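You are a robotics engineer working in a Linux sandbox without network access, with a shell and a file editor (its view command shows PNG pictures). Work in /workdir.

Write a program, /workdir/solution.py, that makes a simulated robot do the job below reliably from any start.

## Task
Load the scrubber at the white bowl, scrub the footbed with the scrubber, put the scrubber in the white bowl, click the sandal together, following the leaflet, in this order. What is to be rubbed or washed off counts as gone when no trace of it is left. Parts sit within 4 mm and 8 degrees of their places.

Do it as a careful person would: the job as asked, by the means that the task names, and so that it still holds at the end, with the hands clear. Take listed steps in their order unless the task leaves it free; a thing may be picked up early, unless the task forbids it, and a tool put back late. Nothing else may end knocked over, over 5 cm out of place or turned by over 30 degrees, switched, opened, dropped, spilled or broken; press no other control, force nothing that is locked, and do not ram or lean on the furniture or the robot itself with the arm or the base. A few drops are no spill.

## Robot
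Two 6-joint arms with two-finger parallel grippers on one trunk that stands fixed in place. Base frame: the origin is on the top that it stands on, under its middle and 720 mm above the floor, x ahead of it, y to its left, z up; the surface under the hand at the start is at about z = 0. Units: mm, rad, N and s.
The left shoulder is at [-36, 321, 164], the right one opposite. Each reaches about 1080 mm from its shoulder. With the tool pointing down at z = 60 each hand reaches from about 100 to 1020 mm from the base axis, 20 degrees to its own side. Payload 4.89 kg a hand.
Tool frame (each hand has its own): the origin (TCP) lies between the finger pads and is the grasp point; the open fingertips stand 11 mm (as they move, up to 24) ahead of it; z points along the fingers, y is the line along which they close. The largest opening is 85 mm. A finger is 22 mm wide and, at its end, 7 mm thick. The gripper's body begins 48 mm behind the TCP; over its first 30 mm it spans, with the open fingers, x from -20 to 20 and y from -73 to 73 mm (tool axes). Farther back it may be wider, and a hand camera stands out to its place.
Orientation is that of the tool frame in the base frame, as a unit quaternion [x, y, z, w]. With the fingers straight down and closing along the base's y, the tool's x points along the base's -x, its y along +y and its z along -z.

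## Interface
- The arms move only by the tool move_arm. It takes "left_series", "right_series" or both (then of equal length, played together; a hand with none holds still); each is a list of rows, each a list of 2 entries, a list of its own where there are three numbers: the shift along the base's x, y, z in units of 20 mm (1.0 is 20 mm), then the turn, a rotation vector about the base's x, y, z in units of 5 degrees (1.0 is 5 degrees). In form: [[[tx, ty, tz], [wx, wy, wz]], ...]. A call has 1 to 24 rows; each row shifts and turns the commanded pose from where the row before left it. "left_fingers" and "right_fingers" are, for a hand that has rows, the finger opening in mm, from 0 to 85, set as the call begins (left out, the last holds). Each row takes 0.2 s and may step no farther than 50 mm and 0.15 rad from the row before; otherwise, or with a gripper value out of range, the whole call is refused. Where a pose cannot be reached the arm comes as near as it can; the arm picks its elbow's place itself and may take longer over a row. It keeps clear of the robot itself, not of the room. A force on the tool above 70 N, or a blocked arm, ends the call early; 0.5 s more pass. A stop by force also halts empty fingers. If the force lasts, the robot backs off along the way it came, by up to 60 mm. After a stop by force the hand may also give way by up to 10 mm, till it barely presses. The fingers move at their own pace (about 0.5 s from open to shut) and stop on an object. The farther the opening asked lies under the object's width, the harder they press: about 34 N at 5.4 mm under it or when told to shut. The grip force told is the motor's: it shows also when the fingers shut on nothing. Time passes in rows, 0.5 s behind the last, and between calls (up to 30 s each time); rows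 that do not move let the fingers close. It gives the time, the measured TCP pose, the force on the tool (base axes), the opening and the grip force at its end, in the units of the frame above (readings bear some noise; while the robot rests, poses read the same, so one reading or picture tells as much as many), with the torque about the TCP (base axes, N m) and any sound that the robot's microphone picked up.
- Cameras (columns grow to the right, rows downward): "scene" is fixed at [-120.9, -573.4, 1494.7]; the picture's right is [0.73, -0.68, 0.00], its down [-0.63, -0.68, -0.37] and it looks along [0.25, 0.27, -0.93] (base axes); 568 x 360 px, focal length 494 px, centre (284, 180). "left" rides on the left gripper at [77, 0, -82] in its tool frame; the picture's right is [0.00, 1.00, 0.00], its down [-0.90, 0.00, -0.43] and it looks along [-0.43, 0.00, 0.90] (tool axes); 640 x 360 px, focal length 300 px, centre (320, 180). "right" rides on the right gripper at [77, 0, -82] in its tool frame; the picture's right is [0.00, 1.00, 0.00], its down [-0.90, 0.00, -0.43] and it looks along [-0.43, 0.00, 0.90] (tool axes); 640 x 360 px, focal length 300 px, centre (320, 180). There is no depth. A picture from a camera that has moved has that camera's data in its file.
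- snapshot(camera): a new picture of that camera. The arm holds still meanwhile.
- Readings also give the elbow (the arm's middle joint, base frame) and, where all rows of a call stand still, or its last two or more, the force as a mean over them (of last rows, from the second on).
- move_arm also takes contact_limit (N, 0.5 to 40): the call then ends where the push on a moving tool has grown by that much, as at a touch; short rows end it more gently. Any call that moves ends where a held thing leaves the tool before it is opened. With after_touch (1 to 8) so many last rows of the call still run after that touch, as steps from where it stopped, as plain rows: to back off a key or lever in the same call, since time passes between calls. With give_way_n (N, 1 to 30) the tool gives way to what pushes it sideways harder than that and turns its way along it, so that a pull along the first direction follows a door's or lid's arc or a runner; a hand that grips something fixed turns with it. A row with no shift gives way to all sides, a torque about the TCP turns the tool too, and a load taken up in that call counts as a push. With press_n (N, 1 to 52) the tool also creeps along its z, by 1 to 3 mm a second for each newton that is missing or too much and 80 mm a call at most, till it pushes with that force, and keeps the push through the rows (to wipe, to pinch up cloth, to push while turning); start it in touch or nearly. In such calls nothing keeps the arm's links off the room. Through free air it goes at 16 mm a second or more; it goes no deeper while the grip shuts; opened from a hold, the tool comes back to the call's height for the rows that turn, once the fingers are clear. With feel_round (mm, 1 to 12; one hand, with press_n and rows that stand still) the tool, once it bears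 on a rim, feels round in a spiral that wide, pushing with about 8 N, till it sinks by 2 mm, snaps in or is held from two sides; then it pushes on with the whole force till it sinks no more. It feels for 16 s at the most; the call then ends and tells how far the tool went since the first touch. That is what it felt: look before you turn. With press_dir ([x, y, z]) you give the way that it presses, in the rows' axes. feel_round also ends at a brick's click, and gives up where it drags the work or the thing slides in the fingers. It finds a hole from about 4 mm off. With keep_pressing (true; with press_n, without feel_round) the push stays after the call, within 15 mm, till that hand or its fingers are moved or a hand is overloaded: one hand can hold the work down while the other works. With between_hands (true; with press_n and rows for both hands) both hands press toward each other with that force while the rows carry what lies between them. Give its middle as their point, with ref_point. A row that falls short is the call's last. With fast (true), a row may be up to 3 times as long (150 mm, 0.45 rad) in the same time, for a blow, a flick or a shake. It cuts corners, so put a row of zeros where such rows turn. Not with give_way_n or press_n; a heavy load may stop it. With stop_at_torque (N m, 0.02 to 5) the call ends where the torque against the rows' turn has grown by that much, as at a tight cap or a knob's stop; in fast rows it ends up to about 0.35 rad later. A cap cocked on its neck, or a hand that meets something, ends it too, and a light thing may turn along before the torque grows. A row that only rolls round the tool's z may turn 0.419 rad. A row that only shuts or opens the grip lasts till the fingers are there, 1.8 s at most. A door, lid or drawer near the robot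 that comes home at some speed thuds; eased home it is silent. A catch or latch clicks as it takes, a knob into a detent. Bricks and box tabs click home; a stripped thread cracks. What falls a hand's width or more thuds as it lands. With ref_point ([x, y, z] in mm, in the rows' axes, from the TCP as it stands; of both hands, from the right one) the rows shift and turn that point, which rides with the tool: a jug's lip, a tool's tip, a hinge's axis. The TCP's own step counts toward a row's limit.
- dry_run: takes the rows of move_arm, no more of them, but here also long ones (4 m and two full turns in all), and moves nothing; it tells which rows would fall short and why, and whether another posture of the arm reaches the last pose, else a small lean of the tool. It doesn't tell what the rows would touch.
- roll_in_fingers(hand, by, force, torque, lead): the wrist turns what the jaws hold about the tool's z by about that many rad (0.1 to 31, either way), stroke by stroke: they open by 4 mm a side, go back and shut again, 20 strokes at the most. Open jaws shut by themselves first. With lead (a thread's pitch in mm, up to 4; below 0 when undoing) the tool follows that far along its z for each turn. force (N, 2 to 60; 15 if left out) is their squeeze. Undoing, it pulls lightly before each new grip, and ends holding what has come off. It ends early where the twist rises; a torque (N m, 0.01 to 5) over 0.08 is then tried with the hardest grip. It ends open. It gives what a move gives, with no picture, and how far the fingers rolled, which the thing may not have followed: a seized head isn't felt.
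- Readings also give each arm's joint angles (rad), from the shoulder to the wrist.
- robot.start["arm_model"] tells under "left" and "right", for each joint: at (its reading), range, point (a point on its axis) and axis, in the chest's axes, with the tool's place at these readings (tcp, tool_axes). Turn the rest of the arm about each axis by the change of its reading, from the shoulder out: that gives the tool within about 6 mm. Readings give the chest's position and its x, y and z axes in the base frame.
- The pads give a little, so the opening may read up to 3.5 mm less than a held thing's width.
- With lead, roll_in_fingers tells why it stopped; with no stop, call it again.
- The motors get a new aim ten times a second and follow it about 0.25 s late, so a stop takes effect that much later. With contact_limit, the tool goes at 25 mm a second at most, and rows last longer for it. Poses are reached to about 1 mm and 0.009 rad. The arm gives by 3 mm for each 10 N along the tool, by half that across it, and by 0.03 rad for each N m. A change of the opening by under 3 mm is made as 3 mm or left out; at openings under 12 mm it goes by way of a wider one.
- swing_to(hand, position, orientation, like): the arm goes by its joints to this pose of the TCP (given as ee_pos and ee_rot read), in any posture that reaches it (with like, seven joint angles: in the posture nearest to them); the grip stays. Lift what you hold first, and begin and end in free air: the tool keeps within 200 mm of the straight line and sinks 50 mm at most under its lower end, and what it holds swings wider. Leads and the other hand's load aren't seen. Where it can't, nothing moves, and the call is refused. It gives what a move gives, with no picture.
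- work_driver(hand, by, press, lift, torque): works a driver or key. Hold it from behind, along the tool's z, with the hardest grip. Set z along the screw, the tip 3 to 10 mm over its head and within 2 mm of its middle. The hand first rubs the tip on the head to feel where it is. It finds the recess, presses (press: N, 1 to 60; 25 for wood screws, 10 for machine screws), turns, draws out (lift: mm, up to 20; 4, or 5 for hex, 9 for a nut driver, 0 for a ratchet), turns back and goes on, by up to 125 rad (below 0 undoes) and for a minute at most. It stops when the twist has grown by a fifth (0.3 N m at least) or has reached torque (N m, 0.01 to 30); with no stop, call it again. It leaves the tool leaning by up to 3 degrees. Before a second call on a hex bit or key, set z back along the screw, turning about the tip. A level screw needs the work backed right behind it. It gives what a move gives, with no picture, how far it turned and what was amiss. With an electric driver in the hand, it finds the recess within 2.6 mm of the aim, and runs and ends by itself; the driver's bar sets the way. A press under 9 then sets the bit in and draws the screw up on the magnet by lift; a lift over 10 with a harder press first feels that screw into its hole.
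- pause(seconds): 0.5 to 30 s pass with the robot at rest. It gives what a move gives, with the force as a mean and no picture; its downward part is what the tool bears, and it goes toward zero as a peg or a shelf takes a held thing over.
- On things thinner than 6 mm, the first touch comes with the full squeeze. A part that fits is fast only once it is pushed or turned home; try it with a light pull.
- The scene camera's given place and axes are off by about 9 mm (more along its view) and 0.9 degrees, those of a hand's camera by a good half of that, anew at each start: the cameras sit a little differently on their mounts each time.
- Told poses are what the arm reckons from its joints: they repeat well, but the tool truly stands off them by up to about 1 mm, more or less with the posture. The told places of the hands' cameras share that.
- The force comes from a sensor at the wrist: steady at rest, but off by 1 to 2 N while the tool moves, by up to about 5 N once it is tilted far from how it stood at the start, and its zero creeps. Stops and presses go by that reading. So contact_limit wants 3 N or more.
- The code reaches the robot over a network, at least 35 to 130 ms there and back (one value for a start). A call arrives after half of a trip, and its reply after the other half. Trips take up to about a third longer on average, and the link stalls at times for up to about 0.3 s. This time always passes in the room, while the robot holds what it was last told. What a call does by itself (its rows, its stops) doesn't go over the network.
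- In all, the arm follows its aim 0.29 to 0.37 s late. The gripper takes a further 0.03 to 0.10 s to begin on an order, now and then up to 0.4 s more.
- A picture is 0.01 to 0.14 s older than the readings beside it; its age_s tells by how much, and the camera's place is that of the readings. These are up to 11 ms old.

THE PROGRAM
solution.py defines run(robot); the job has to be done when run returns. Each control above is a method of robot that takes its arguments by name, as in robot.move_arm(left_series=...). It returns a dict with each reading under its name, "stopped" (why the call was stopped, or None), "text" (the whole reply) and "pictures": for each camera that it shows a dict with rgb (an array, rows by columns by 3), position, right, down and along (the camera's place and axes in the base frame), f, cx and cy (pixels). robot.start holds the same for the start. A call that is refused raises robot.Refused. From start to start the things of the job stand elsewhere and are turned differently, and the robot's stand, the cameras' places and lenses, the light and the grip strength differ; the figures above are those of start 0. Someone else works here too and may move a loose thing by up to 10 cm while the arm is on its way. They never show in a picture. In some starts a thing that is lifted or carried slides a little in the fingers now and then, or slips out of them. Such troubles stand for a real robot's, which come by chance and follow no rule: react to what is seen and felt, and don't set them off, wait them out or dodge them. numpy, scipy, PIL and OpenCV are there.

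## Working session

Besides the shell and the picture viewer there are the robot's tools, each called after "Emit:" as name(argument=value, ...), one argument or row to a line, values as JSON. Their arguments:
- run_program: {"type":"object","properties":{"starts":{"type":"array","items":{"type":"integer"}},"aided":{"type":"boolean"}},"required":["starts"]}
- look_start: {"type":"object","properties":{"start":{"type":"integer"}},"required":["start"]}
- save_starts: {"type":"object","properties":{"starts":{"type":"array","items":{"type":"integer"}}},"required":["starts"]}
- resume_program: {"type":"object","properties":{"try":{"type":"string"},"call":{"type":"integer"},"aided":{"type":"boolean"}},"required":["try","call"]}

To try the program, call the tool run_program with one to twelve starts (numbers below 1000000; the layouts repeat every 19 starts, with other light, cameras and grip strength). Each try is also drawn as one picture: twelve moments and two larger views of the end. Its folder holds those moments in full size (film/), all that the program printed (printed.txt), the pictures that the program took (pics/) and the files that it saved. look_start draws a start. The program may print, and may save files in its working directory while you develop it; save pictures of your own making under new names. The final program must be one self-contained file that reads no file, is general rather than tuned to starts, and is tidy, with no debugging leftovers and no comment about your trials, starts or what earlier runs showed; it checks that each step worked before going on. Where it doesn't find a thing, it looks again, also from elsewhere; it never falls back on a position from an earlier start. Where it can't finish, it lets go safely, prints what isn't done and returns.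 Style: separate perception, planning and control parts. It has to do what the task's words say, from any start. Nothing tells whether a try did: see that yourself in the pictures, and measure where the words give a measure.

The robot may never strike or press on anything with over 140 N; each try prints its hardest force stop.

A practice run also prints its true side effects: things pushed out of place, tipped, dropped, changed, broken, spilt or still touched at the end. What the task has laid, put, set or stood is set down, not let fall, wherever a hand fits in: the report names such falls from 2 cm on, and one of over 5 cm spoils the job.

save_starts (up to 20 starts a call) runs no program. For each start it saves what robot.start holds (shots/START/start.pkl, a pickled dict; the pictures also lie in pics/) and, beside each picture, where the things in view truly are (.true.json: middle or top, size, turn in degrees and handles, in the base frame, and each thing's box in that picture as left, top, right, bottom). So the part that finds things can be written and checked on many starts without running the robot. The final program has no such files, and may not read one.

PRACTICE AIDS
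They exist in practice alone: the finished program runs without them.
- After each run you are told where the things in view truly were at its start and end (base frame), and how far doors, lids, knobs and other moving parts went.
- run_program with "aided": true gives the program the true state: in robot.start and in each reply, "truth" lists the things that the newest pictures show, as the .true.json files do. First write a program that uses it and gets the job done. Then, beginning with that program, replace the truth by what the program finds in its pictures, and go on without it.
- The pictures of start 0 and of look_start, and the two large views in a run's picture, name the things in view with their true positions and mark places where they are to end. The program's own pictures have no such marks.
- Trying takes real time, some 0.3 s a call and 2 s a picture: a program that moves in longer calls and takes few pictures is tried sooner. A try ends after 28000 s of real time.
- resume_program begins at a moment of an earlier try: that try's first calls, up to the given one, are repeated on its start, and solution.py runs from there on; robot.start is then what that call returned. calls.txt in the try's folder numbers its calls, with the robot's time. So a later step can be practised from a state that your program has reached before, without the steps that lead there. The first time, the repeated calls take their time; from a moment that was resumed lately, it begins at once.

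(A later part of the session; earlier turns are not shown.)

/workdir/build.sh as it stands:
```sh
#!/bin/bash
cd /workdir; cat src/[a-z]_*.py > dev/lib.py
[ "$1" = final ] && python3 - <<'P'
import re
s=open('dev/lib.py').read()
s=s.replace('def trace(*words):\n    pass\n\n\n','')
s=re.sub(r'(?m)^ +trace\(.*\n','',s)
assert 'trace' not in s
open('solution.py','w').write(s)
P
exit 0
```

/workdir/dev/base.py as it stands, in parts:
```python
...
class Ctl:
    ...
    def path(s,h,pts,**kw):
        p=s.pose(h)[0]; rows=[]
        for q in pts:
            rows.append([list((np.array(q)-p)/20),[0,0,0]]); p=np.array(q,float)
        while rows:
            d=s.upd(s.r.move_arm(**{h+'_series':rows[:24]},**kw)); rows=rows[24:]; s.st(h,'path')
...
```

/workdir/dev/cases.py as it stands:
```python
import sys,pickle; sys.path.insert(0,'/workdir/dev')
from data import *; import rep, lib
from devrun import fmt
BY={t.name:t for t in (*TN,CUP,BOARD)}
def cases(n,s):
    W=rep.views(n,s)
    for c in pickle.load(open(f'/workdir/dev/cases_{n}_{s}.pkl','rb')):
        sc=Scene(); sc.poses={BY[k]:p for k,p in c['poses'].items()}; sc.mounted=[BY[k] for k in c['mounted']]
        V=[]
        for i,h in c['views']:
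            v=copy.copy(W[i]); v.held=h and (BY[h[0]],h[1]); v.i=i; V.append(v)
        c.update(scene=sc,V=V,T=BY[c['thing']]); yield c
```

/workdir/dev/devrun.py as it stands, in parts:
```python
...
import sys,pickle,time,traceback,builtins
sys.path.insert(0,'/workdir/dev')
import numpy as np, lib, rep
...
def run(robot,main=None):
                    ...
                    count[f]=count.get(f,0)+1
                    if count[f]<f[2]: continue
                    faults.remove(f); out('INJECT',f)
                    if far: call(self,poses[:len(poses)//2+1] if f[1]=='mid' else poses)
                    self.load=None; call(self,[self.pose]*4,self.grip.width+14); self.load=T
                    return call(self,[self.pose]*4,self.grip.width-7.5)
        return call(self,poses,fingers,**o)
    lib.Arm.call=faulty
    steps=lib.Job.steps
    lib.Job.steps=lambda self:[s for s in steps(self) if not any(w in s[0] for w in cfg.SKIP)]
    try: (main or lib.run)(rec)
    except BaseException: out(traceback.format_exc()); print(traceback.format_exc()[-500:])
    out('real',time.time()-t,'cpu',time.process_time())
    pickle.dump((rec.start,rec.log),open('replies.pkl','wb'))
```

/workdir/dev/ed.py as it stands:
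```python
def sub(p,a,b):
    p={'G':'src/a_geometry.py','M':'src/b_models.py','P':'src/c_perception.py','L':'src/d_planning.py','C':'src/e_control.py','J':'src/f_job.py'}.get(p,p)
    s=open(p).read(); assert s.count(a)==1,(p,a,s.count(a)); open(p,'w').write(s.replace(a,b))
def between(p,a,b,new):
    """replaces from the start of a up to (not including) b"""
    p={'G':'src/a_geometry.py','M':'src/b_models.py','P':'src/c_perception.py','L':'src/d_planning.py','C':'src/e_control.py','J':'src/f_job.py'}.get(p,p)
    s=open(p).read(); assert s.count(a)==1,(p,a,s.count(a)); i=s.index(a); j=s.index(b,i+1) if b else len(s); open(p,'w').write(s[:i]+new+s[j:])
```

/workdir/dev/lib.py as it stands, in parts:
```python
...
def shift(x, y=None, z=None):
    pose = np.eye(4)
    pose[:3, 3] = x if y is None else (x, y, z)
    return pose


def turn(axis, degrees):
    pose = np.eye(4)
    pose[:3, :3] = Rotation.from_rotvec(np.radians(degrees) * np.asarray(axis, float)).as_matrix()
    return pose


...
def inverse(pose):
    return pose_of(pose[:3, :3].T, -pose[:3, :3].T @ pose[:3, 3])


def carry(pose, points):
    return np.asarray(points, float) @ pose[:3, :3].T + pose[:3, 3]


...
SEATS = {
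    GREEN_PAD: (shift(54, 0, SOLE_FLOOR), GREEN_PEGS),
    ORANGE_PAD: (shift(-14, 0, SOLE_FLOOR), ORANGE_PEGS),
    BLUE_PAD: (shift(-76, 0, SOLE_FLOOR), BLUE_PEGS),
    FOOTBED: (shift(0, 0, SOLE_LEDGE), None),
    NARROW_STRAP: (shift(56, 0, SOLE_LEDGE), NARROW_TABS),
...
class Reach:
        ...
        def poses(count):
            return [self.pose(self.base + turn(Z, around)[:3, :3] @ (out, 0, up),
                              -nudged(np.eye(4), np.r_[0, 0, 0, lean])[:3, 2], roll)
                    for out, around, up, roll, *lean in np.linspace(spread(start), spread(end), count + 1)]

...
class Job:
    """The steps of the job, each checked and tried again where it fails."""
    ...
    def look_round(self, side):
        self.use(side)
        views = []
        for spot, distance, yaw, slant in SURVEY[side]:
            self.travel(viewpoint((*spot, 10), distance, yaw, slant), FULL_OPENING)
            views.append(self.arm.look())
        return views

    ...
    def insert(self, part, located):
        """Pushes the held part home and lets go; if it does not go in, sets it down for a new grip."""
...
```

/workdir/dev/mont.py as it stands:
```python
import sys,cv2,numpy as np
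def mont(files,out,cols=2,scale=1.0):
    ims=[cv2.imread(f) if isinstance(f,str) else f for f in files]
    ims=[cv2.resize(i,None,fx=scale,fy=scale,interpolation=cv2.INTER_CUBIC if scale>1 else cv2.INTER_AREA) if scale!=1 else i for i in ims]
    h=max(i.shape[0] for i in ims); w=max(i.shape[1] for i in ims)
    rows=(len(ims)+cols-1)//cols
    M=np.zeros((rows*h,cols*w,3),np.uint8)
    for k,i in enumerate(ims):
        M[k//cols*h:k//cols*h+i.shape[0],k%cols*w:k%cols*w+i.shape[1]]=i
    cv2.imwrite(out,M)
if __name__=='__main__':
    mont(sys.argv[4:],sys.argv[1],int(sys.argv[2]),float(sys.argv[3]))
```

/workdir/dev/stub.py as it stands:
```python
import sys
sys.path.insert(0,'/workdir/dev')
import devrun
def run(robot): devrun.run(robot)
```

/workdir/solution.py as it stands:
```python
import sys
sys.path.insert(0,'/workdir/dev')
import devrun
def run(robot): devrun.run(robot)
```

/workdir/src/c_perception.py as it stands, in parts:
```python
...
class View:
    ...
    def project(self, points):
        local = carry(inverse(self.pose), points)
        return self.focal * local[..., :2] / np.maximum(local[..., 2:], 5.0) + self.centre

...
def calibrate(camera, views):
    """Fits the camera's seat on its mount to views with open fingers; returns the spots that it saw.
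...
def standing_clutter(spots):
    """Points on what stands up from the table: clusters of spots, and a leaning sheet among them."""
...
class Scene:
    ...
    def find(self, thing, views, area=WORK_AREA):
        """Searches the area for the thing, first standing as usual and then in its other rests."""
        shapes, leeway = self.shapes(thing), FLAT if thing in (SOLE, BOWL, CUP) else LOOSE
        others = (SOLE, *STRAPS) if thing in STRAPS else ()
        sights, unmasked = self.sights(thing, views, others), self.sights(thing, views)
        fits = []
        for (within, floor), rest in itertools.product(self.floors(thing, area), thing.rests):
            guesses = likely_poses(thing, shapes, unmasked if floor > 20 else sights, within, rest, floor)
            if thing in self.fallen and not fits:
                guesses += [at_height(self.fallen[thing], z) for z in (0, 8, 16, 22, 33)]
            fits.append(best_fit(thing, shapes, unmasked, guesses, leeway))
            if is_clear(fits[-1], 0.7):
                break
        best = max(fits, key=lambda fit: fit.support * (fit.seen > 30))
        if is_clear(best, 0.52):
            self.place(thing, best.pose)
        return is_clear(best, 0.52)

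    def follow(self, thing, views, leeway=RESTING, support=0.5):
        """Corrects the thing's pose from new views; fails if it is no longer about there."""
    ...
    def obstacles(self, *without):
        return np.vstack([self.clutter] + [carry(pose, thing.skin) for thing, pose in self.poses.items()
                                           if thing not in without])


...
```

```bash
cd /workdir && python3 - <<'E'
import sys; sys.path.insert(0,'/workdir/dev')
from ed import *
sub('P','unmasked if floor > 20 else sights','sights')
sub('dev/devrun.py','''    steps=lib.Job.steps
''','''    pre=getattr(cfg,'PRESET',None)
    if pre:
        def survey(self):
            scene,views,spots=self.scene,{},[]
            for side in('right','left'):
                views[side]=self.look_round(side); spots.append(lib.calibrate(self.arm.camera,views[side]))
            scene.clutter=lib.standing_clutter(np.vstack(spots)); scene.find(lib.CUP,views['right'],lib.CUP_AREA)
            flat=lambda x,y,a:lib.shift(x,y,0)@lib.turn(lib.Z,a)
            scene.poses[lib.SOLE]=flat(*pre['sole']); parts=list(lib.SEATS)
            for t in parts[:pre['mounted']]: scene.poses[t]=scene.poses[lib.SOLE]@lib.SEATS[t][0]; scene.mounted.append(t)
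            scene.follow(lib.SOLE,views['right'],lib.FLAT)
            scene.poses[lib.BOARD]=flat(*pre['footbed'])@lib.BOARD_IN_FOOTBED
            for t in parts[pre['mounted']:]:
                if t.name in pre.get('fallen',{}): scene.fallen[t]=lib.shift(pre['fallen'][t.name])
                else: scene.find(t,views['right'])
            scene.find(lib.BOWL,views['left'])
            loose=scene.obstacles(lib.CUP,lib.BOARD)[len(scene.clutter):]
            scene.clutter=scene.clutter[lib.KDTree(loose).query(scene.clutter)[0]>12]
        lib.Job.survey=survey
    steps=lib.Job.steps
''')
E
./build.sh && cat > dev/cfg.py <<'E'
SKIP=['scrub','pad','footbed']
MAXSB=5
STARTS=[]
QUEUE=[]
PRESET=dict(sole=(228,9,16),footbed=(256,-329,-90),mounted=4)
E
cp dev/stub.py solution.py
```

```text
(no output)
```

Emit:
resume_program(
  try="032_start242",
  call=287,
  aided=true,
)

```text
start 242: the program ran to its end; ended at 674 s after 176 calls; force stops 0; side effects: none; picture: runs/034_start242/film.png
truly, at the start (base frame, mm): scrubber middle [258.0, 137.0, 43.0], turned -74.0 degrees; white bowl middle [302.0, 305.0, 30.0], turned 47.0 degrees; footbed middle [256.0, -329.0, 22.0], turned -90.0 degrees; bowl top [302.0, 305.0, 5.0], turned 47.0 degrees; black sandal sole middle [230.0, 9.0, 15.0], turned 16.0 degrees; blue heel pad middle [432.0, -421.0, 14.0], turned -124.0 degrees; orange arch pad middle [451.0, -512.0, 6.0], turned 108.0 degrees; green ball pad middle [409.0, -364.0, 14.0], turned -90.0 degrees; wide strap middle [380.0, -209.0, 42.0], turned -90.0 degrees; narrow strap middle [380.0, -284.0, 33.0], turned -90.0 degrees; silver buckle middle [341.0, -349.0, 13.0], turned -90.0 degrees; green screw cap middle [620.0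, -610.0, 165.0], turned -90.0 degrees; white wipe middle [475.0, -91.0, 30.0], its own corners [[470.0, -13.0, 26.0], [408.0, -155.0, 1.0], [522.0, -179.0, 0.0], [494.0, -19.0, 24.0]], 58% lying open; blue screw cap middle [630.0, -720.0, 145.0], turned -90.0 degrees; yellow tape roll middle [480.0, -48.0, 15.0], turned -50.0 degrees; shoe soap bottle middle [620.0, -610.0, 85.0], turned -90.0 degrees
truly, at the end (base frame, mm): scrubber middle [302.0, 304.0, 48.0], turned -21.0 degrees; white bowl middle [302.0, 305.0, 30.0], turned 47.0 degrees; footbed middle [229.0, 10.0, 28.0], turned 16.0 degrees; bowl top [302.0, 305.0, 5.0], turned 47.0 degrees; black sandal sole middle [229.0, 10.0, 15.0], turned 16.0 degrees; wide strap middle [225.0, 9.0, 56.0], turned 16.0 degrees; narrow strap middle [282.0, 25.0, 47.0], turned -164.0 degrees; silver buckle middle [225.0, 9.0, 90.0], turned 16.0 degrees; steel pump dish middle [630.0, 242.0, 95.0], slid to -0.0 (shut 0.0, open 6.0)
truly, parts that move: stain remover spray trigger turns from 0 (shut) to 20 (open) degrees: -0 at the start, -0 to -0 on the way, -0 at the end; steel pump dish slides from 0 (shut) to 6 (open) mm: -0 at the start, -0 to -0 on the way, -0 at the end
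The job is done.
```

```bash
cd /workdir && sed -n 1,34p runs/034_start242/log.txt | cut -c1-150; cat > dev/cfg.py <<'E'
SKIP=['scrub','pad','footbed','strap']
MAXSB=5
STARTS=[]
QUEUE=[]
PRESET=dict(sole=(221,-79,-43.4),footbed=(267,-406,-90),mounted=6,fallen={'buckle':(218,-76,106)})
E
```

```text
 47/14  find cup True [sup 0.81 n355 (309.8 -570.0 3.6 | -0.0 -0.0 -1.4)] 
 47/14  follow sole True [sup 0.73 n1101 (227.4 8.9 -0.0 | -0.0 -0.0 15.9)] moved 0.6 0.1
 47/14  find narrow strap True [sup 0.80 n747 (382.9 -253.7 7.5 | 0.3 -0.6 92.9)] 
 47/14  find wide strap True [sup 0.82 n797 (379.7 -209.1 8.3 | 0.2 0.3 89.6)] 
 47/14  find buckle True [sup 0.95 n482 (341.2 -348.7 8.0 | 0.2 1.2 89.8)] 
 47/14  find white bowl True [sup 0.97 n219 (301.6 305.1 0.2 | -0.0 0.0 1.3)] 
 47/14  PRINT Done: look round
 54/15  follow narrow strap True [sup 0.74 n206 (382.7 -253.7 7.0 | -0.0 -0.0 93.2)] moved 0.5 0.7
 57/15  grip narrow strap (336.6 -278.0 36.0 | -169.6 -47.5 85.5) 0.4 8.8 22.1 [-0.9, -1.2, -0.3]
 60/16  in hand narrow strap [sup 0.50 n212 (-1.4 50.5 30.0 | -173.1 48.0 -179.9) sq0.30]
 63/17  in hand narrow strap [sup 0.56 n214 (-1.1 50.5 29.8 | -173.1 48.0 -179.9) sq0.30]
 65/17     ~ ['stopped in row 5 (right hand): the force on the tool changed by as much as was asked; the commanded pose now l']
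 65/17  set down narrow strap 0.9 [0.1, -1.1, 0.4]
 76/19  follow sole True [sup 0.69 n1356 (227.6 9.4 -0.3 | -0.0 -0.0 15.9)] moved 0.5 0.0
 79/20  follow narrow strap True [sup 0.93 n151 (382.4 -282.7 7.3 | -0.0 -0.0 -94.6)] moved 3.1 4.6
 82/20     ~ ['stopped in row 4 (right hand): the held thing left the tool; the commanded pose is now the measured one']
 83/20  grip narrow strap (382.4 -282.7 58.8 | -180.0 -0.0 175.4) 0.3 22.4 7.3 [0.2, 0.7, 0.9]
 86/21  in hand narrow strap [sup 0.76 n109 (0.3 0.0 53.5 | -180.0 -0.1 -90.1) sq0.17]
 90/22  follow sole True [sup 0.55 n630 (227.6 9.3 -0.3 | 0.0 -0.0 16.0)] moved 0.0 0.0
 92/22     ~ ['stopped in row 5 (right hand): the force on the tool changed by as much as was asked; the commanded pose now l']
 92/22  felt [0.1, -0.2, 6.5] [-0.9, 0.5, -0.3] False
 93/22     ~ ['heard: snap']
 95/22  pressed [0.4, -0.2, 0.1] [0.1, 1.1, -1.6] True
 99/23  follow sole True [sup 0.66 n680 (228.0 8.7 -0.3 | 0.0 -0.0 16.0)] moved 0.7 0.0
 99/23  follow narrow strap True [sup 0.66 n148 (281.2 25.6 22.5 | -0.0 -0.0 -164.1)] moved 1.3 0.0
 99/23  seated narrow strap 1.8 0.1
 99/23  PRINT Done: put the narrow strap in
107/25  follow sole True [sup 0.64 n1278 (228.0 9.5 -0.3 | 0.0 -0.0 16.0)] moved 0.8 0.0
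110/26  follow wide strap True [sup 0.88 n176 (379.7 -209.0 8.7 | 0.0 0.0 89.7)] moved 0.4 0.4
113/26  grip wide strap (379.8 -209.0 71.7 | -180.0 -0.0 179.7) 0.7 35.5 4.7 [-0.4, 0.7, 3.5]
116/27  in hand wide strap [sup 0.69 n170 (0.2 0.0 67.4 | -179.9 0.1 90.0) sq0.12]
120/28  follow sole True [sup 0.38 n503 (228.0 9.5 -0.3 | 0.0 -0.0 16.0)] moved 0.0 0.0
122/28     ~ ['stopped in row 6 (right hand): the force on the tool changed by as much as was asked; the commanded pose now l']
122/28  felt [0.5, 0.3, 4.1] [0.3, -0.3, -0.6] False
```

Emit:
resume_program(
  try="033_start239",
  call=404,
  aided=true,
)

```text
start 239: the program ran to its end; ended at 739 s after 111 calls; force stops 0; side effects: none; picture: runs/035_start239/film.png
truly, at the start (base frame, mm): scrubber middle [241.0, 89.0, 43.0], turned -76.0 degrees; white bowl middle [256.0, 211.0, 30.0], turned 163.0 degrees; footbed middle [267.0, -406.0, 22.0], turned -90.0 degrees; black sandal sole middle [221.0, -83.0, 15.0], turned -44.0 degrees; blue heel pad middle [386.0, -563.0, 10.0], turned 108.0 degrees; orange arch pad middle [361.0, -489.0, 14.0], turned -80.0 degrees; green ball pad middle [458.0, -435.0, 13.0], turned 178.0 degrees; wide strap middle [400.0, -262.0, 29.0], turned 86.0 degrees; narrow strap middle [390.0, -360.0, 33.0], turned -90.0 degrees; silver buckle middle [352.0, -425.0, 13.0], turned -90.0 degrees; white wipe middle [475.0, -141.0, 30.0], its own corners [[470.0, -63.0, 26.0], [408.0, -205.0, 2.0], [522.0, -229.0, 0.0], [494.0, -69.0, 24.0]], 58% lying open; yellow tape roll middle [480.0, -98.0, 15.0], turned -50.0 degrees; pale blue toothbrush middle [415.0, 41.0, 7.0], turned 95.0 degrees; yellow hand brush middle [520.0, 12.0, 12.0], turned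 -73.0 degrees; horsehair polish brush middle [300.0, -930.0, 19.0], turned -78.0 degrees; steel dish for used swabs middle [300.0, -750.0, 9.0], turned -2.0 degrees
truly, at the end (base frame, mm): scrubber middle [255.0, 210.0, 48.0], turned -27.0 degrees; white bowl middle [256.0, 211.0, 30.0], turned 163.0 degrees; footbed middle [221.0, -78.0, 28.0], turned -43.0 degrees; bowl top [256.0, 211.0, 5.0], turned 163.0 degrees; black sandal sole middle [221.0, -79.0, 15.0], turned -43.0 degrees; wide strap middle [218.0, -76.0, 56.0], turned -43.0 degrees; narrow strap middle [262.0, -117.0, 47.0], turned -43.0 degrees; silver buckle middle [218.0, -76.0, 90.0], turned -44.0 degrees
truly, parts that move: steel pump dish slides from 0 (shut) to 6 (open) mm: -0 at the start, -0 to -0 on the way, -0 at the end
The job is done.
```

```bash
cd /workdir && rm -rf dev/queue/* && cat > dev/cfg.py <<'E'
SKIP=['scrub']
MAXSB=7
STARTS=[]
S=['scrub']
QUEUE=[(S,[('buckle','end',1),('green pad','end',1)]),
(S,[('buckle','end',1),('orange pad','end',1)]),
(S,[('buckle','mid',1),('blue pad','end',1)]),
(S,[('narrow strap','end',1),('buckle','end',1)]),
(S,[('wide strap','end',1),('green pad','mid',1)]),
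(S,[('footbed','end',1),('buckle','mid',1)]),
(S,[('wide strap','mid',1),('orange pad','mid',1)]),
(S,[('narrow strap','mid',1),('blue pad','mid',1)])]
E
```

```text
(no output)
```

Emit:
run_program(
  starts=[300,301,302,303,304,305,306,307],
  aided=true,
)

```text
start 300: the program ran to its end; ended at 532 s after 363 calls; force stops 0; side effects: none; picture: runs/036_start300/film.png
truly, at the start (base frame, mm): scrubber middle [254.0, 110.0, 43.0], turned -78.0 degrees; white bowl middle [342.0, 269.0, 30.0], turned -129.0 degrees; footbed middle [270.0, -350.0, 22.0], turned -95.0 degrees; black sandal sole middle [231.0, -78.0, 15.0], turned -164.0 degrees; blue heel pad middle [423.0, -490.0, 14.0], turned -141.0 degrees; orange arch pad middle [350.0, -452.0, 14.0], turned -95.0 degrees; green ball pad middle [420.0, -397.0, 14.0], turned -95.0 degrees; wide strap middle [403.0, -240.0, 42.0], turned -95.0 degrees; narrow strap middle [392.0, -330.0, 22.0], turned 75.0 degrees; silver buckle middle [351.0, -393.0, 13.0], turned -134.0 degrees; white wipe middle [475.0, -91.0, 30.0], its own corners [[470.0, -13.0, 26.0], [408.0, -155.0, 2.0], [522.0, -179.0, 0.0], [494.0, -19.0, 24.0]], 58% lying open; horsehair polish brush middle [300.0, -880.0, 19.0], turned -78.0 degrees; steel dish for used swabs middle [300.0, -700.0, 9.0], turned -2.0 degrees; cream brush cup middle [310.0, -570.0, 48.0], turned -90.0 degrees; stain remover spray trigger middle [620.0, -841.0, 180.0], turned to -0.0 degrees (shut 0.0, open 20.0); yellow tape roll middle [480.0, -48.0, 15.0], turned -50.0 degrees
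truly, at the end (base frame, mm): scrubber middle [254.0, 110.0, 43.0], turned -78.0 degrees; white bowl middle [342.0, 269.0, 30.0], turned -129.0 degrees; footbed middle [232.0, -77.0, 28.0], turned -164.0 degrees; bowl top [342.0, 269.0, 5.0], turned -129.0 degrees; black sandal sole middle [232.0, -77.0, 15.0], turned -164.0 degrees; wide strap middle [236.0, -76.0, 56.0], turned -164.0 degrees; narrow strap middle [179.0, -92.0, 47.0], turned -164.0 degrees; silver buckle middle [236.0, -76.0, 90.0], turned -165.0 degrees; steel pump dish middle [630.0, 242.0, 95.0], slid to -0.0 (shut 0.0, open 6.0)
truly, parts that move: stain remover spray trigger turns from 0 (shut) to 20 (open) degrees: -0 at the start, -0 to -0 on the way, -0 at the end; steel pump dish slides from 0 (shut) to 6 (open) mm: -0 at the start, -0 to -0 on the way, -0 at the end
FAULTS [('footbed', 'end', 1), ('buckle', 'mid', 1)]
Setback: the footbed slipped out of the fingers
Setback: the buckle slipped out of the fingers
The job is done.

start 301: the program ran to its end; ended at 582 s after 444 calls; force stops 0; side effects: none; picture: runs/036_start301/film.png
truly, at the start (base frame, mm): scrubber middle [257.0, 164.0, 43.0], turned -70.0 degrees; white bowl middle [327.0, 277.0, 30.0], turned 89.0 degrees; footbed middle [265.0, -352.0, 22.0], turned -86.0 degrees; black sandal sole middle [304.0, -39.0, 15.0], turned -87.0 degrees; blue heel pad middle [427.0, -451.0, 14.0], turned -86.0 degrees; orange arch pad middle [356.0, -429.0, 14.0], turned -74.0 degrees; green ball pad middle [458.0, -371.0, 13.0], turned 52.0 degrees; wide strap middle [379.0, -223.0, 42.0], turned -86.0 degrees; narrow strap middle [384.0, -298.0, 33.0], turned -86.0 degrees; silver buckle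 middle [351.0, -366.0, 13.0], turned -86.0 degrees; green screw cap middle [620.0, -610.0, 165.0], turned -90.0 degrees; blue screw cap middle [630.0, -720.0, 145.0], turned -90.0 degrees; shoe soap bottle middle [620.0, -610.0, 85.0], turned -90.0 degrees; sandal leaflet middle [590.0, -390.0, 120.0], turned -90.0 degrees; stain remover spray trigger middle [620.0, -841.0, 180.0], turned to -0.0 degrees (shut 0.0, open 20.0); sponge middle [450.0, -610.0, 16.0]
truly, at the end (base frame, mm): scrubber middle [257.0, 164.0, 43.0], turned -70.0 degrees; white bowl middle [327.0, 277.0, 30.0], turned 89.0 degrees; footbed middle [304.0, -35.0, 28.0], turned -88.0 degrees; bowl top [327.0, 277.0, 5.0], turned 89.0 degrees; black sandal sole middle [304.0, -35.0, 15.0], turned -88.0 degrees; wide strap middle [304.0, -31.0, 56.0], turned -88.0 degrees; narrow strap middle [306.0, -91.0, 47.0], turned 92.0 degrees; silver buckle middle [304.0, -31.0, 90.0], turned -88.0 degrees; steel pump dish middle [630.0, 242.0, 95.0], slid to -0.0 (shut 0.0, open 6.0)
truly, parts that move: stain remover spray trigger turns from 0 (shut) to 20 (open) degrees: -0 at the start, -0 to -0 on the way, -0 at the end; steel pump dish slides from 0 (shut) to 6 (open) mm: -0 at the start, -0 to -0 on the way, -0 at the end
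FAULTS [('narrow strap', 'mid', 1), ('blue pad', 'mid', 1)]
Setback: the blue pad slipped out of the fingers
Setback: the narrow strap slipped out of the fingers
The narrow strap is not where it was.
The wide strap is not where it was.
The job is done.

start 302: the program ran to its end; ended at 628 s after 467 calls; force stops 0; side effects: none; picture: runs/036_start302/film.png
truly, at the start (base frame, mm): scrubber middle [252.0, 142.0, 43.0], turned -90.0 degrees; white bowl middle [305.0, 304.0, 30.0], turned -68.0 degrees; footbed middle [276.0, -346.0, 22.0], turned -89.0 degrees; bowl top [305.0, 304.0, 5.0], turned -68.0 degrees; black sandal sole middle [230.0, -41.0, 15.0], turned -83.0 degrees; blue heel pad middle [453.0, -484.0, 14.0], turned -34.0 degrees; orange arch pad middle [366.0, -439.0, 14.0], turned -89.0 degrees; green ball pad middle [444.0, -408.0, 14.0], turned -155.0 degrees; wide strap middle [398.0, -223.0, 42.0], turned -89.0 degrees; narrow strap middle [399.0, -298.0, 33.0], turned -89.0 degrees; silver buckle middle [362.0, -364.0, 13.0], turned -89.0 degrees; white wipe middle [475.0, -91.0, 30.0], its own corners [[470.0, -13.0, 26.0], [408.0, -155.0, 2.0], [522.0, -179.0, 0.0], [494.0, -19.0, 24.0]], 58% lying open; black left sandal middle [642.0, -18.0, 40.0], turned 45.0 degrees; yellow hand brush middle [520.0, 62.0, 12.0], turned -73.0 degrees; yellow tape roll middle [480.0, -48.0, 15.0], turned -50.0 degrees; steel pump dish middle [630.0, 242.0, 95.0], slid to -0.0 (shut 0.0, open 6.0)
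truly, at the end (base frame, mm): scrubber middle [252.0, 142.0, 43.0], turned -90.0 degrees; white bowl middle [305.0, 304.0, 30.0], turned -68.0 degrees; footbed middle [230.0, -40.0, 28.0], turned -83.0 degrees; bowl top [305.0, 304.0, 5.0], turned -68.0 degrees; black sandal sole middle [230.0, -40.0, 15.0], turned -83.0 degrees; wide strap middle [230.0, -36.0, 56.0], turned -83.0 degrees; narrow strap middle [237.0, -95.0, 47.0], turned -83.0 degrees; silver buckle middle [230.0, -36.0, 90.0], turned -83.0 degrees; steel pump dish middle [630.0, 242.0, 95.0], slid to -0.0 (shut 0.0, open 6.0)
truly, parts that move: steel pump dish slides from 0 (shut) to 6 (open) mm: -0 at the start, -0 to -0 on the way, -0 at the end; stain remover spray trigger turns from 0 (shut) to 20 (open) degrees: -0 at the start, -0 to -0 on the way, -0 at the end
FAULTS [('wide strap', 'mid', 1), ('orange pad', 'mid', 1)]
Setback: the orange pad slipped out of the fingers
Setback: the orange pad slipped out of the fingers
Setback: the blue pad slipped out of the fingers
Setback: the wide strap slipped out of the fingers
Setback: the wide strap slipped out of the fingers
The job is done.

start 303: the program ran to its end; ended at 485 s after 382 calls; force stops 1, the hardest at 70 N; side effects: none; picture: runs/036_start303/film.png
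truly, at the start (base frame, mm): scrubber middle [246.0, 116.0, 43.0], turned -75.0 degrees; white bowl middle [361.0, 282.0, 30.0], turned 40.0 degrees; footbed middle [240.0, -340.0, 22.0], turned -93.0 degrees; bowl top [361.0, 282.0, 5.0], turned 40.0 degrees; black sandal sole middle [235.0, -84.0, 15.0], turned 164.0 degrees; blue heel pad middle [389.0, -458.0, 14.0], turned -93.0 degrees; orange arch pad middle [323.0, -439.0, 14.0], turned -93.0 degrees; green ball pad middle [393.0, -367.0, 14.0], turned -55.0 degrees; wide strap middle [369.0, -227.0, 42.0], turned -93.0 degrees; narrow strap middle [365.0, -301.0, 33.0], turned -93.0 degrees; silver buckle middle [324.0, -364.0, 13.0], turned -93.0 degrees; white wipe middle [475.0, -91.0, 30.0], its own corners [[470.0, -13.0, 26.0], [408.0, -155.0, 2.0], [522.0, -179.0, 0.0], [494.0, -19.0, 24.0]], 58% lying open; stain remover spray trigger middle [620.0, -841.0, 180.0], turned to -0.0 degrees (shut 0.0, open 20.0); yellow tape roll middle [480.0, -48.0, 15.0], turned -50.0 degrees; horsehair polish brush middle [300.0, -880.0, 19.0], turned -78.0 degrees; nail brush middle [450.0, -750.0, 17.0], turned -20.0 degrees
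truly, at the end (base frame, mm): scrubber middle [246.0, 116.0, 43.0], turned -75.0 degrees; white bowl middle [361.0, 282.0, 30.0], turned 40.0 degrees; footbed middle [236.0, -84.0, 28.0], turned 163.0 degrees; bowl top [361.0, 282.0, 5.0], turned 40.0 degrees; black sandal sole middle [237.0, -84.0, 15.0], turned 163.0 degrees; wide strap middle [241.0, -86.0, 56.0], turned -17.0 degrees; narrow strap middle [183.0, -68.0, 47.0], turned -17.0 degrees; silver buckle middle [241.0, -86.0, 90.0], turned -16.0 degrees; steel pump dish middle [630.0, 242.0, 95.0], slid to -0.0 (shut 0.0, open 6.0)
truly, parts that move: stain remover spray trigger turns from 0 (shut) to 20 (open) degrees: -0 at the start, -0 to -0 on the way, -0 at the end; steel pump dish slides from 0 (shut) to 6 (open) mm: -0 at the start, -0 to -0 on the way, -0 at the end
FAULTS [('wide strap', 'end', 1), ('green pad', 'mid', 1)]
Setback: the green pad slipped out of the fingers
Setback: the wide strap slipped out of the fingers
Setback: the right arm was stopped: stopped in row 4 (right hand): the force on the tool passed its limit at 70 N (the readings are from after the stop); the commanded pose is now the measured one
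The job is done.

start 304: the program ran to its end; ended at 1202 s after 804 calls; force stops 0; side effects: none; picture: runs/036_start304/film.png
truly, at the start (base frame, mm): scrubber middle [237.0, 155.0, 43.0], turned -73.0 degrees; white bowl middle [253.0, 276.0, 30.0], turned -10.0 degrees; footbed middle [267.0, -356.0, 22.0], turned -90.0 degrees; black sandal sole middle [230.0, -41.0, 15.0], turned 118.0 degrees; blue heel pad middle [442.0, -468.0, 14.0], turned -172.0 degrees; orange arch pad middle [329.0, -505.0, 12.0], turned -178.0 degrees; green ball pad middle [420.0, -390.0, 14.0], turned -90.0 degrees; wide strap middle [447.0, -221.0, 25.0], turned 37.0 degrees; narrow strap middle [390.0, -310.0, 33.0], turned -90.0 degrees; silver buckle middle [343.0, -421.0, 13.0], turned 58.0 degrees; white wipe middle [475.0, -91.0, 30.0], its own corners [[470.0, -13.0, 26.0], [408.0, -155.0, 2.0], [522.0, -179.0, 0.0], [494.0, -19.0, 24.0]], 58% lying open; horsehair polish brush middle [300.0, -880.0, 19.0], turned -78.0 degrees; yellow tape roll middle [480.0, -48.0, 15.0], turned -50.0 degrees; yellow hand brush middle [520.0, 62.0, 12.0], turned -73.0 degrees; steel dish for used swabs middle [300.0, -700.0, 9.0], turned -2.0 degrees; black left sandal middle [642.0, -18.0, 40.0], turned 45.0 degrees
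truly, at the end (base frame, mm): scrubber middle [237.0, 155.0, 43.0], turned -73.0 degrees; white bowl middle [253.0, 276.0, 30.0], turned -10.0 degrees; footbed middle [230.0, -40.0, 28.0], turned 118.0 degrees; bowl top [253.0, 276.0, 5.0], turned -10.0 degrees; black sandal sole middle [230.0, -40.0, 15.0], turned 118.0 degrees; wide strap middle [232.0, -44.0, 56.0], turned -62.0 degrees; narrow strap middle [204.0, 9.0, 47.0], turned -63.0 degrees; silver buckle middle [349.0, -379.0, 24.0], turned -33.0 degrees; steel pump dish middle [630.0, 242.0, 95.0], slid to -0.0 (shut 0.0, open 6.0)
truly, parts that move: steel pump dish slides from 0 (shut) to 6 (open) mm: -0 at the start, -0 to -0 on the way, -0 at the end
FAULTS [('buckle', 'end', 1), ('orange pad', 'end', 1)]
Setback: the orange pad slipped out of the fingers
Setback: the buckle slipped out of the fingers
Setback: the buckle is not to be seen
Setback: the buckle is not to be seen
Setback: the buckle is not to be seen
Setback: the buckle is not to be seen
Setback: the buckle is not to be seen
Setback: the buckle is not to be seen
in run
    try: (main or lib.run)(rec)
         ~~~~~~~~~~~~~~~~~^^^^^
  File "/workdir/dev/lib.py", line 1980, in run
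    job.attempt(steps[0][1])
    ~~~~~~~~~~~^^^^^^^^^^^^^
  File "/workdir/dev/lib.py", line 1494, in attempt
    print("Setback:", setback)
    ~~~~~^^^^^^^^^^^^^^^^^^^^^
  File "/workdir/dev/devrun.py", line 36, in pr
    if rec.sb>cfg.MAXSB: builtins.print(*w); raise DevCap('dev cap')
                                             ^^^^^^^^^^^^^^^^^^^^^^^
devrun.DevCap: dev cap

start 305: the program ran to its end; ended at 484 s after 366 calls; force stops 0; side effects: none; picture: runs/036_start305/film.png
truly, at the start (base frame, mm): scrubber middle [245.0, 77.0, 43.0], turned -86.0 degrees; white bowl middle [325.0, 222.0, 30.0], turned -36.0 degrees; footbed middle [255.0, -405.0, 22.0], turned -86.0 degrees; bowl top [325.0, 222.0, 5.0], turned -36.0 degrees; black sandal sole middle [239.0, -96.0, 15.0], turned 89.0 degrees; blue heel pad middle [434.0, -541.0, 13.0], turned 108.0 degrees; orange arch pad middle [344.0, -513.0, 14.0], turned -19.0 degrees; green ball pad middle [433.0, -423.0, 14.0], turned -36.0 degrees; wide strap middle [415.0, -290.0, 29.0], turned -49.0 degrees; narrow strap middle [375.0, -351.0, 33.0], turned -86.0 degrees; silver buckle middle [342.0, -419.0, 13.0], turned -86.0 degrees; white wipe middle [475.0, -141.0, 30.0], its own corners [[470.0, -63.0, 26.0], [408.0, -205.0, 2.0], [522.0, -229.0, 0.0], [494.0, -69.0, 24.0]], 58% lying open; yellow tape roll middle [480.0, -98.0, 15.0], turned -50.0 degrees; pale blue toothbrush middle [415.0, 41.0, 7.0], turned 95.0 degrees; yellow hand brush middle [520.0, 12.0, 12.0], turned -73.0 degrees; steel dish for used swabs middle [300.0, -750.0, 9.0], turned -2.0 degrees
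truly, at the end (base frame, mm): scrubber middle [245.0, 77.0, 43.0], turned -86.0 degrees; white bowl middle [325.0, 222.0, 30.0], turned -36.0 degrees; footbed middle [240.0, -95.0, 28.0], turned 90.0 degrees; bowl top [325.0, 222.0, 5.0], turned -36.0 degrees; black sandal sole middle [240.0, -95.0, 15.0], turned 90.0 degrees; wide strap middle [240.0, -99.0, 56.0], turned -90.0 degrees; narrow strap middle [240.0, -39.0, 47.0], turned -90.0 degrees; silver buckle middle [240.0, -99.0, 90.0], turned -90.0 degrees; steel pump dish middle [630.0, 192.0, 95.0], slid to -0.0 (shut 0.0, open 6.0)
truly, parts that move: steel pump dish slides from 0 (shut) to 6 (open) mm: -0 at the start, -0 to -0 on the way, -0 at the end
FAULTS [('buckle', 'mid', 1), ('blue pad', 'end', 1)]
Setback: the blue pad slipped out of the fingers
Setback: the buckle slipped out of the fingers
The job is done.

start 306: the program ran to its end; ended at 1212 s after 839 calls; force stops 0; side effects: none; picture: runs/036_start306/film.png
truly, at the start (base frame, mm): scrubber middle [255.0, 155.0, 43.0], turned -87.0 degrees; white bowl middle [351.0, 257.0, 30.0], turned -89.0 degrees; footbed middle [249.0, -358.0, 22.0], turned -91.0 degrees; bowl top [351.0, 257.0, 5.0], turned -89.0 degrees; black sandal sole middle [269.0, -110.0, 15.0], turned -4.0 degrees; blue heel pad middle [419.0, -454.0, 14.0], turned -162.0 degrees; orange arch pad middle [417.0, -509.0, 12.0], turned -3.0 degrees; green ball pad middle [401.0, -394.0, 14.0], turned -91.0 degrees; wide strap middle [399.0, -256.0, 29.0], turned -62.0 degrees; narrow strap middle [372.0, -314.0, 33.0], turned -91.0 degrees; silver buckle middle [334.0, -378.0, 13.0], turned -91.0 degrees; cream brush cup middle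 [310.0, -570.0, 48.0], turned -90.0 degrees; green screw cap middle [620.0, -610.0, 165.0], turned -90.0 degrees; sponge middle [450.0, -610.0, 16.0]; white wipe middle [475.0, -91.0, 30.0], its own corners [[470.0, -13.0, 26.0], [408.0, -155.0, 2.0], [522.0, -179.0, 0.0], [494.0, -19.0, 24.0]], 58% lying open; yellow tape roll middle [480.0, -48.0, 15.0], turned -50.0 degrees
truly, at the end (base frame, mm): scrubber middle [255.0, 155.0, 43.0], turned -87.0 degrees; white bowl middle [351.0, 257.0, 30.0], turned -89.0 degrees; footbed middle [268.0, -109.0, 28.0], turned -4.0 degrees; bowl top [351.0, 257.0, 5.0], turned -89.0 degrees; black sandal sole middle [268.0, -109.0, 15.0], turned -4.0 degrees; wide strap middle [263.0, -108.0, 56.0], turned -4.0 degrees; narrow strap middle [323.0, -113.0, 47.0], turned -4.0 degrees; silver buckle middle [351.0, -431.0, 24.0], turned -29.0 degrees; steel pump dish middle [630.0, 242.0, 95.0], slid to -0.0 (shut 0.0, open 6.0)
truly, parts that move: steel pump dish slides from 0 (shut) to 6 (open) mm: -0 at the start, -0 to -0 on the way, -0 at the end
FAULTS [('buckle', 'end', 1), ('green pad', 'end', 1)]
Setback: the green pad slipped out of the fingers
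Setback: the buckle slipped out of the fingers
Setback: the buckle is not to be seen
Setback: the buckle is not to be seen
Setback: the buckle is not to be seen
The buckle is not where it was.
Setback: the buckle is not to be seen
Setback: the buckle is not to be seen
Setback: the buckle is not to be seen
in run
    try: (main or lib.run)(rec)
         ~~~~~~~~~~~~~~~~~^^^^^
  File "/workdir/dev/lib.py", line 1980, in run
    job.attempt(steps[0][1])
    ~~~~~~~~~~~^^^^^^^^^^^^^
  File "/workdir/dev/lib.py", line 1494, in attempt
    print("Setback:", setback)
    ~~~~~^^^^^^^^^^^^^^^^^^^^^
  File "/workdir/dev/devrun.py", line 36, in pr
    if rec.sb>cfg.MAXSB: builtins.print(*w); raise DevCap('dev cap')
                                             ^^^^^^^^^^^^^^^^^^^^^^^
devrun.DevCap: dev cap

start 307: the program ran to its end; ended at 982 s after 715 calls; force stops 0; side effects: none; picture: runs/036_start307/film.png
truly, at the start (base frame, mm): scrubber middle [237.0, 172.0, 43.0], turned -71.0 degrees; white bowl middle [309.0, 303.0, 30.0], turned -98.0 degrees; footbed middle [267.0, -356.0, 22.0], turned -90.0 degrees; bowl top [309.0, 303.0, 5.0], turned -98.0 degrees; black sandal sole middle [221.0, -54.0, 15.0], turned -41.0 degrees; blue heel pad middle [422.0, -465.0, 14.0], turned -90.0 degrees; orange arch pad middle [359.0, -503.0, 13.0], turned -6.0 degrees; green ball pad middle [420.0, -390.0, 14.0], turned -90.0 degrees; wide strap middle [390.0, -235.0, 42.0], turned -90.0 degrees; narrow strap middle [390.0, -310.0, 33.0], turned -90.0 degrees; silver buckle middle [355.0, -422.0, 13.0], turned -49.0 degrees; cream brush cup middle [310.0, -570.0, 48.0], turned -90.0 degrees; green screw cap middle [620.0, -610.0, 165.0], turned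 -90.0 degrees; sandal leaflet middle [590.0, -390.0, 120.0], turned -90.0 degrees; sponge middle [450.0, -610.0, 16.0]; sandal board middle [335.0, -355.0, 11.0], turned -90.0 degrees
truly, at the end (base frame, mm): scrubber middle [237.0, 172.0, 43.0], turned -71.0 degrees; white bowl middle [309.0, 303.0, 30.0], turned -98.0 degrees; footbed middle [223.0, -51.0, 28.0], turned -41.0 degrees; bowl top [309.0, 303.0, 5.0], turned -98.0 degrees; black sandal sole middle [223.0, -51.0, 15.0], turned -41.0 degrees; wide strap middle [220.0, -48.0, 56.0], turned -41.0 degrees; narrow strap middle [265.0, -87.0, 47.0], turned -41.0 degrees; silver buckle middle [219.0, -48.0, 91.0], turned -45.0 degrees; steel pump dish middle [630.0, 242.0, 95.0], slid to -0.0 (shut 0.0, open 6.0)
truly, parts that move: steel pump dish slides from 0 (shut) to 6 (open) mm: -0 at the start, -0 to -0 on the way, -0 at the end
FAULTS [('narrow strap', 'end', 1), ('buckle', 'end', 1)]
Setback: the narrow strap slipped out of the fingers
Setback: the wide strap slipped out of the fingers
Setback: the wide strap slipped out of the fingers
Setback: the buckle slipped out of the fingers
Setback: the buckle is not to be seen
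Setback: the buckle is not to be seen
Setback: the buckle is not to be seen
Setback: the buckle is not to be seen
in run
    try: (main or lib.run)(rec)
         ~~~~~~~~~~~~~~~~~^^^^^
  File "/workdir/dev/lib.py", line 1980, in run
    job.attempt(steps[0][1])
    ~~~~~~~~~~~^^^^^^^^^^^^^
  File "/workdir/dev/lib.py", line 1494, in attempt
    print("Setback:", setback)
    ~~~~~^^^^^^^^^^^^^^^^^^^^^
  File "/workdir/dev/devrun.py", line 36, in pr
    if rec.sb>cfg.MAXSB: builtins.print(*w); raise DevCap('dev cap')
                                             ^^^^^^^^^^^^^^^^^^^^^^^
devrun.DevCap: dev cap
```

```bash
cd /workdir && for s in 304 306 307; do echo == $s; grep -A14 "put the wide strap in" runs/036_start$s/log.txt | cut -c1-140; done; echo; grep -B9 -A8 "passed its limit" runs/036_start303/log.txt | cut -c1-150 | head -24
```

```text
== 304
298/62  PRINT Done: put the wide strap in
306/64  follow sole True [sup 0.58 n1041 (230.1 -40.8 -0.1 | 0.0 -0.0 117.7)] moved 1.7 0.0
309/65  follow buckle True [sup 0.88 n122 (343.0 -421.3 6.7 | -0.0 -0.0 58.7)] moved 0.7 0.3
312/65  grip buckle (343.0 -421.3 32.1 | 180.0 0.0 148.7) 0.2 32.0 30.1 [-0.4, -0.4, -0.6]
315/66  in hand buckle [sup 0.70 n131 (-0.1 0.0 25.5 | -179.6 0.2 90.1) sq0.02]
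316/66  INJECT ('buckle', 'end', 1)
319/66  PRINT Setback: the buckle slipped out of the fingers
336/70  find buckle True [sup 0.91 n185 (231.7 -44.3 94.7 | -177.0 -0.7 -62.7)] 
350/71  follow buckle True [sup 0.57 n47 (231.6 -43.6 95.0 | -177.5 -0.6 -64.1)] moved 0.7 1.5
353/71  grip buckle (238.1 -58.6 110.2 | -176.5 44.4 -61.6) 0.2 30.4 30.3 [-1.6, -1.0, 0.3]
356/72  in hand buckle [sup 0.00 n0 (-1.1 -0.0 22.4 | -0.3 -45.0 -179.8)]
360/73  in hand buckle [sup 0.00 n0 (-1.1 -0.0 22.4 | -0.3 -45.0 -179.8)]
362/73     ~ ['stopped in row 5 (right hand): the force on the tool changed by as much as was asked; the commanded pose now l']
362/73  set down buckle -0.1 [-2.3, -0.7, 0.6]
373/74  follow buckle False [sup 0.00 n0 (350.9 -381.9 24.0 | 164.1 89.8 -45.7)] moved 0.0 0.0
== 306
262/56  PRINT Done: put the wide strap in
270/58  follow sole True [sup 0.61 n1057 (266.9 -107.6 1.1 | 0.1 -0.0 -4.1)] moved 0.7 0.1
273/59  follow buckle True [sup 0.97 n126 (334.0 -378.1 8.2 | -0.0 -0.0 89.5)] moved 0.6 0.9
276/59  grip buckle (334.0 -378.1 33.5 | 180.0 0.0 179.5) 0.6 32.0 24.3 [-0.2, -0.9, 0.4]
279/60  in hand buckle [sup 0.67 n145 (1.3 0.0 24.6 | -179.8 -0.0 -89.7) sq0.01]
280/60  INJECT ('buckle', 'end', 1)
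283/60  PRINT Setback: the buckle slipped out of the fingers
300/64  find buckle True [sup 0.95 n190 (263.3 -108.2 96.3 | 177.6 0.3 175.8)] 
309/65  follow buckle True [sup 0.66 n50 (261.8 -107.7 96.6 | 177.9 0.7 177.4)] moved 1.6 1.6
312/65  grip buckle (245.1 -107.5 111.4 | 177.1 45.6 175.3) 0.4 30.1 27.7 [1.5, -0.5, 2.0]
315/66  in hand buckle [sup 0.00 n0 (-0.8 -0.0 22.5 | -0.2 -44.9 -179.9)]
318/67  in hand buckle [sup 0.00 n0 (-0.8 -0.0 22.5 | -0.2 -44.9 -179.9)]
320/67     ~ ['stopped in row 5 (right hand): the force on the tool changed by as much as was asked; the commanded pose now l']
320/67  set down buckle 2.7 [-0.8, 0.1, 0.2]
330/68  follow buckle False [sup 0.19 n127 (361.5 -435.9 24.6 | 45.2 89.5 -164.1)] moved 6.9 0.5
== 307
365/78  PRINT Done: put the wide strap in
373/80  follow sole True [sup 0.61 n1035 (222.4 -49.8 0.6 | 0.0 -0.0 -40.8)] moved 0.6 0.1
376/81  follow buckle True [sup 0.91 n122 (355.8 -420.9 7.1 | 0.0 -0.0 131.1)] moved 1.8 0.6
379/81  grip buckle (355.8 -420.9 32.4 | 180.0 -0.0 -138.9) 0.4 32.0 28.2 [0.1, -0.2, 0.7]
382/82  in hand buckle [sup 0.69 n132 (0.3 0.0 25.2 | -179.7 -0.0 -89.5) sq0.01]
383/82  INJECT ('buckle', 'end', 1)
386/82  PRINT Setback: the buckle slipped out of the fingers
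403/86  find buckle True [sup 0.91 n186 (219.4 -47.4 95.5 | -178.0 -0.3 -45.2)] 
416/87  follow buckle False [sup 0.47 n48 (220.0 -48.8 95.5 | -178.1 -0.3 -45.4)] moved 1.5 0.2
432/91  find buckle False [sup 0.37 n126 (288.3 -14.9 15.3 | 165.2 18.2 -29.8)] moved 110.6 30.6
456/99  find buckle False [sup 0.33 n82 (289.6 71.5 12.5 | 158.5 3.6 -88.4)] moved 161.1 48.5
479/106 find buckle False [sup 0.36 n124 (399.3 165.6 4.4 | 1.9 33.1 21.4)] moved 293.3 162.1
481/106 PRINT Setback: the buckle is not to be seen
494/107 follow buckle False [sup 0.44 n48 (219.4 -48.6 95.6 | -178.2 -0.3 -45.8)] moved 1.2 0.6
510/111 find buckle False [sup 0.41 n123 (287.8 -15.3 14.3 | -158.7 -18.0 150.2)] moved 110.9 161.9

 93/23  follow wide strap True [sup 0.91 n176 (368.7 -227.3 8.4 | 0.0 0.0 87.2)] moved 0.5 0.0
 96/23  grip wide strap (368.7 -227.3 71.4 | -180.0 -0.0 177.2) 0.3 35.8 4.5 [0.1, -0.3, 2.9]
 99/24  in hand wide strap [sup 0.69 n171 (-0.1 0.0 65.5 | 179.9 0.0 -90.0) sq0.12]
 99/24  INJECT ('wide strap', 'end', 1)
102/24  PRINT Setback: the wide strap slipped out of the fingers
103/24  seated green pad 204.1 93.7
108/25  follow green pad True [sup 0.99 n72 (354.3 -166.6 16.7 | 130.9 89.4 81.5)] moved 1.0 1.3
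111/25  grip green pad (369.3 -184.2 30.7 | 179.3 -45.4 131.1) 0.1 52.5 17.3 [-0.3, 0.3, 0.0]
114/26  in hand green pad [sup 1.00 n85 (2.5 0.0 35.1 | 179.7 -48.9 -179.9) sq-0.04]
116/26     ~ ['stopped in row 4 (right hand): the force on the tool passed its limit at 70 N (the readings are from after the']
116/26  PRINT Setback: the right arm was stopped: stopped in row 4 (right hand): the force on the tool passed its limit at 70 N (the readings are from
118/26     ~ ['stopped in row 12 (right hand): the force on the tool changed by as much as was asked; the commanded pose now ']
138/30  find green pad True [sup 0.97 n313 (279.0 37.5 64.2 | 0.3 17.5 150.5)] 
146/32  follow sole True [sup 0.66 n1050 (234.2 -85.1 -0.8 | 0.0 -0.0 163.8)] moved 0.3 0.1
149/33  follow green pad True [sup 0.97 n110 (278.9 37.5 64.6 | 0.2 17.5 150.3)] moved 0.3 0.3
152/33  grip green pad (272.3 41.3 88.8 | -162.5 -0.2 -119.8) 0.3 32.6 17.9 [0.1, -0.1, 0.6]
155/34  in hand green pad [sup 0.94 n98 (0.1 0.0 25.8 | -179.8 0.6 -90.0) sq0.03]
159/35  in hand green pad [sup 0.78 n98 (0.2 0.1 28.2 | -180.0 0.2 -89.8) sq0.02]
159/35  follow sole True [sup 0.49 n439 (234.2 -85.1 -0.8 | 0.0 -0.0 163.8)] moved 0.0 0.0
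```

```bash
cd /workdir && cat > dev/x9.py <<'E'
import sys; sys.path.insert(0,'/workdir/dev')
from pics import *
from mont import mont
ims=[]
for s,pos,calls in ((304,(349,-379,24),range(370,392)),(306,(351,-431,24),range(328,350))):
    W=rep.views(36,s)
    for v in W:
        if v.call in calls:
            c=v.project(np.array(pos,float)).astype(int); r=int(32*v.focal/carry(inverse(v.pose),np.array(pos,float))[2])
            im=cv2.getRectSubPix(v.rgb[...,::-1].copy(),(2*r,2*r),(float(c[0]),float(c[1]))); ims.append(cv2.resize(im,(250,250),interpolation=cv2.INTER_CUBIC))
            print(s,v.call,v.truth.get('silver buckle'))
mont(ims,'v/m.png',5)
E
python3 dev/x9.py | cut -c1-260
```

```text
304 373 {'name': 'silver buckle', 'centre': [349.0, -379.0, 24.0], 'size': [32.0, 30.0, 10.0], 'yaw': -33.0, 'tilt': 90, 'foot_top_z': [8.0, 40.0]}
304 377 {'name': 'silver buckle', 'centre': [349.0, -379.0, 24.0], 'size': [32.0, 30.0, 10.0], 'yaw': -33.0, 'tilt': 90, 'foot_top_z': [8.0, 40.0]}
304 381 {'name': 'silver buckle', 'centre': [349.0, -379.0, 24.0], 'size': [32.0, 30.0, 10.0], 'yaw': -33.0, 'tilt': 90, 'foot_top_z': [8.0, 40.0]}
304 385 {'name': 'silver buckle', 'centre': [349.0, -379.0, 24.0], 'size': [32.0, 30.0, 10.0], 'yaw': -33.0, 'tilt': 90, 'foot_top_z': [8.0, 40.0]}
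304 390 {'name': 'silver buckle', 'centre': [349.0, -379.0, 24.0], 'size': [32.0, 30.0, 10.0], 'yaw': -33.0, 'tilt': 90, 'foot_top_z': [8.0, 40.0]}
306 330 {'name': 'silver buckle', 'centre': [351.0, -431.0, 24.0], 'size': [32.0, 30.0, 10.0], 'yaw': -29.0, 'tilt': 90, 'foot_top_z': [8.0, 40.0]}
306 334 {'name': 'silver buckle', 'centre': [351.0, -431.0, 24.0], 'size': [32.0, 30.0, 10.0], 'yaw': -29.0, 'tilt': 90, 'foot_top_z': [8.0, 40.0]}
306 338 {'name': 'silver buckle', 'centre': [351.0, -431.0, 24.0], 'size': [32.0, 30.0, 10.0], 'yaw': -29.0, 'tilt': 90, 'foot_top_z': [8.0, 40.0]}
306 342 {'name': 'silver buckle', 'centre': [351.0, -431.0, 24.0], 'size': [32.0, 30.0, 10.0], 'yaw': -29.0, 'tilt': 90, 'foot_top_z': [8.0, 40.0]}
306 346 {'name': 'silver buckle', 'centre': [351.0, -431.0, 24.0], 'size': [32.0, 30.0, 10.0], 'yaw': -29.0, 'tilt': 90, 'foot_top_z': [8.0, 40.0]}
306 349 {'name': 'silver buckle', 'centre': [351.0, -431.0, 24.0], 'size': [32.0, 30.0, 10.0], 'yaw': -29.0, 'tilt': 90, 'foot_top_z': [8.0, 40.0]}
```

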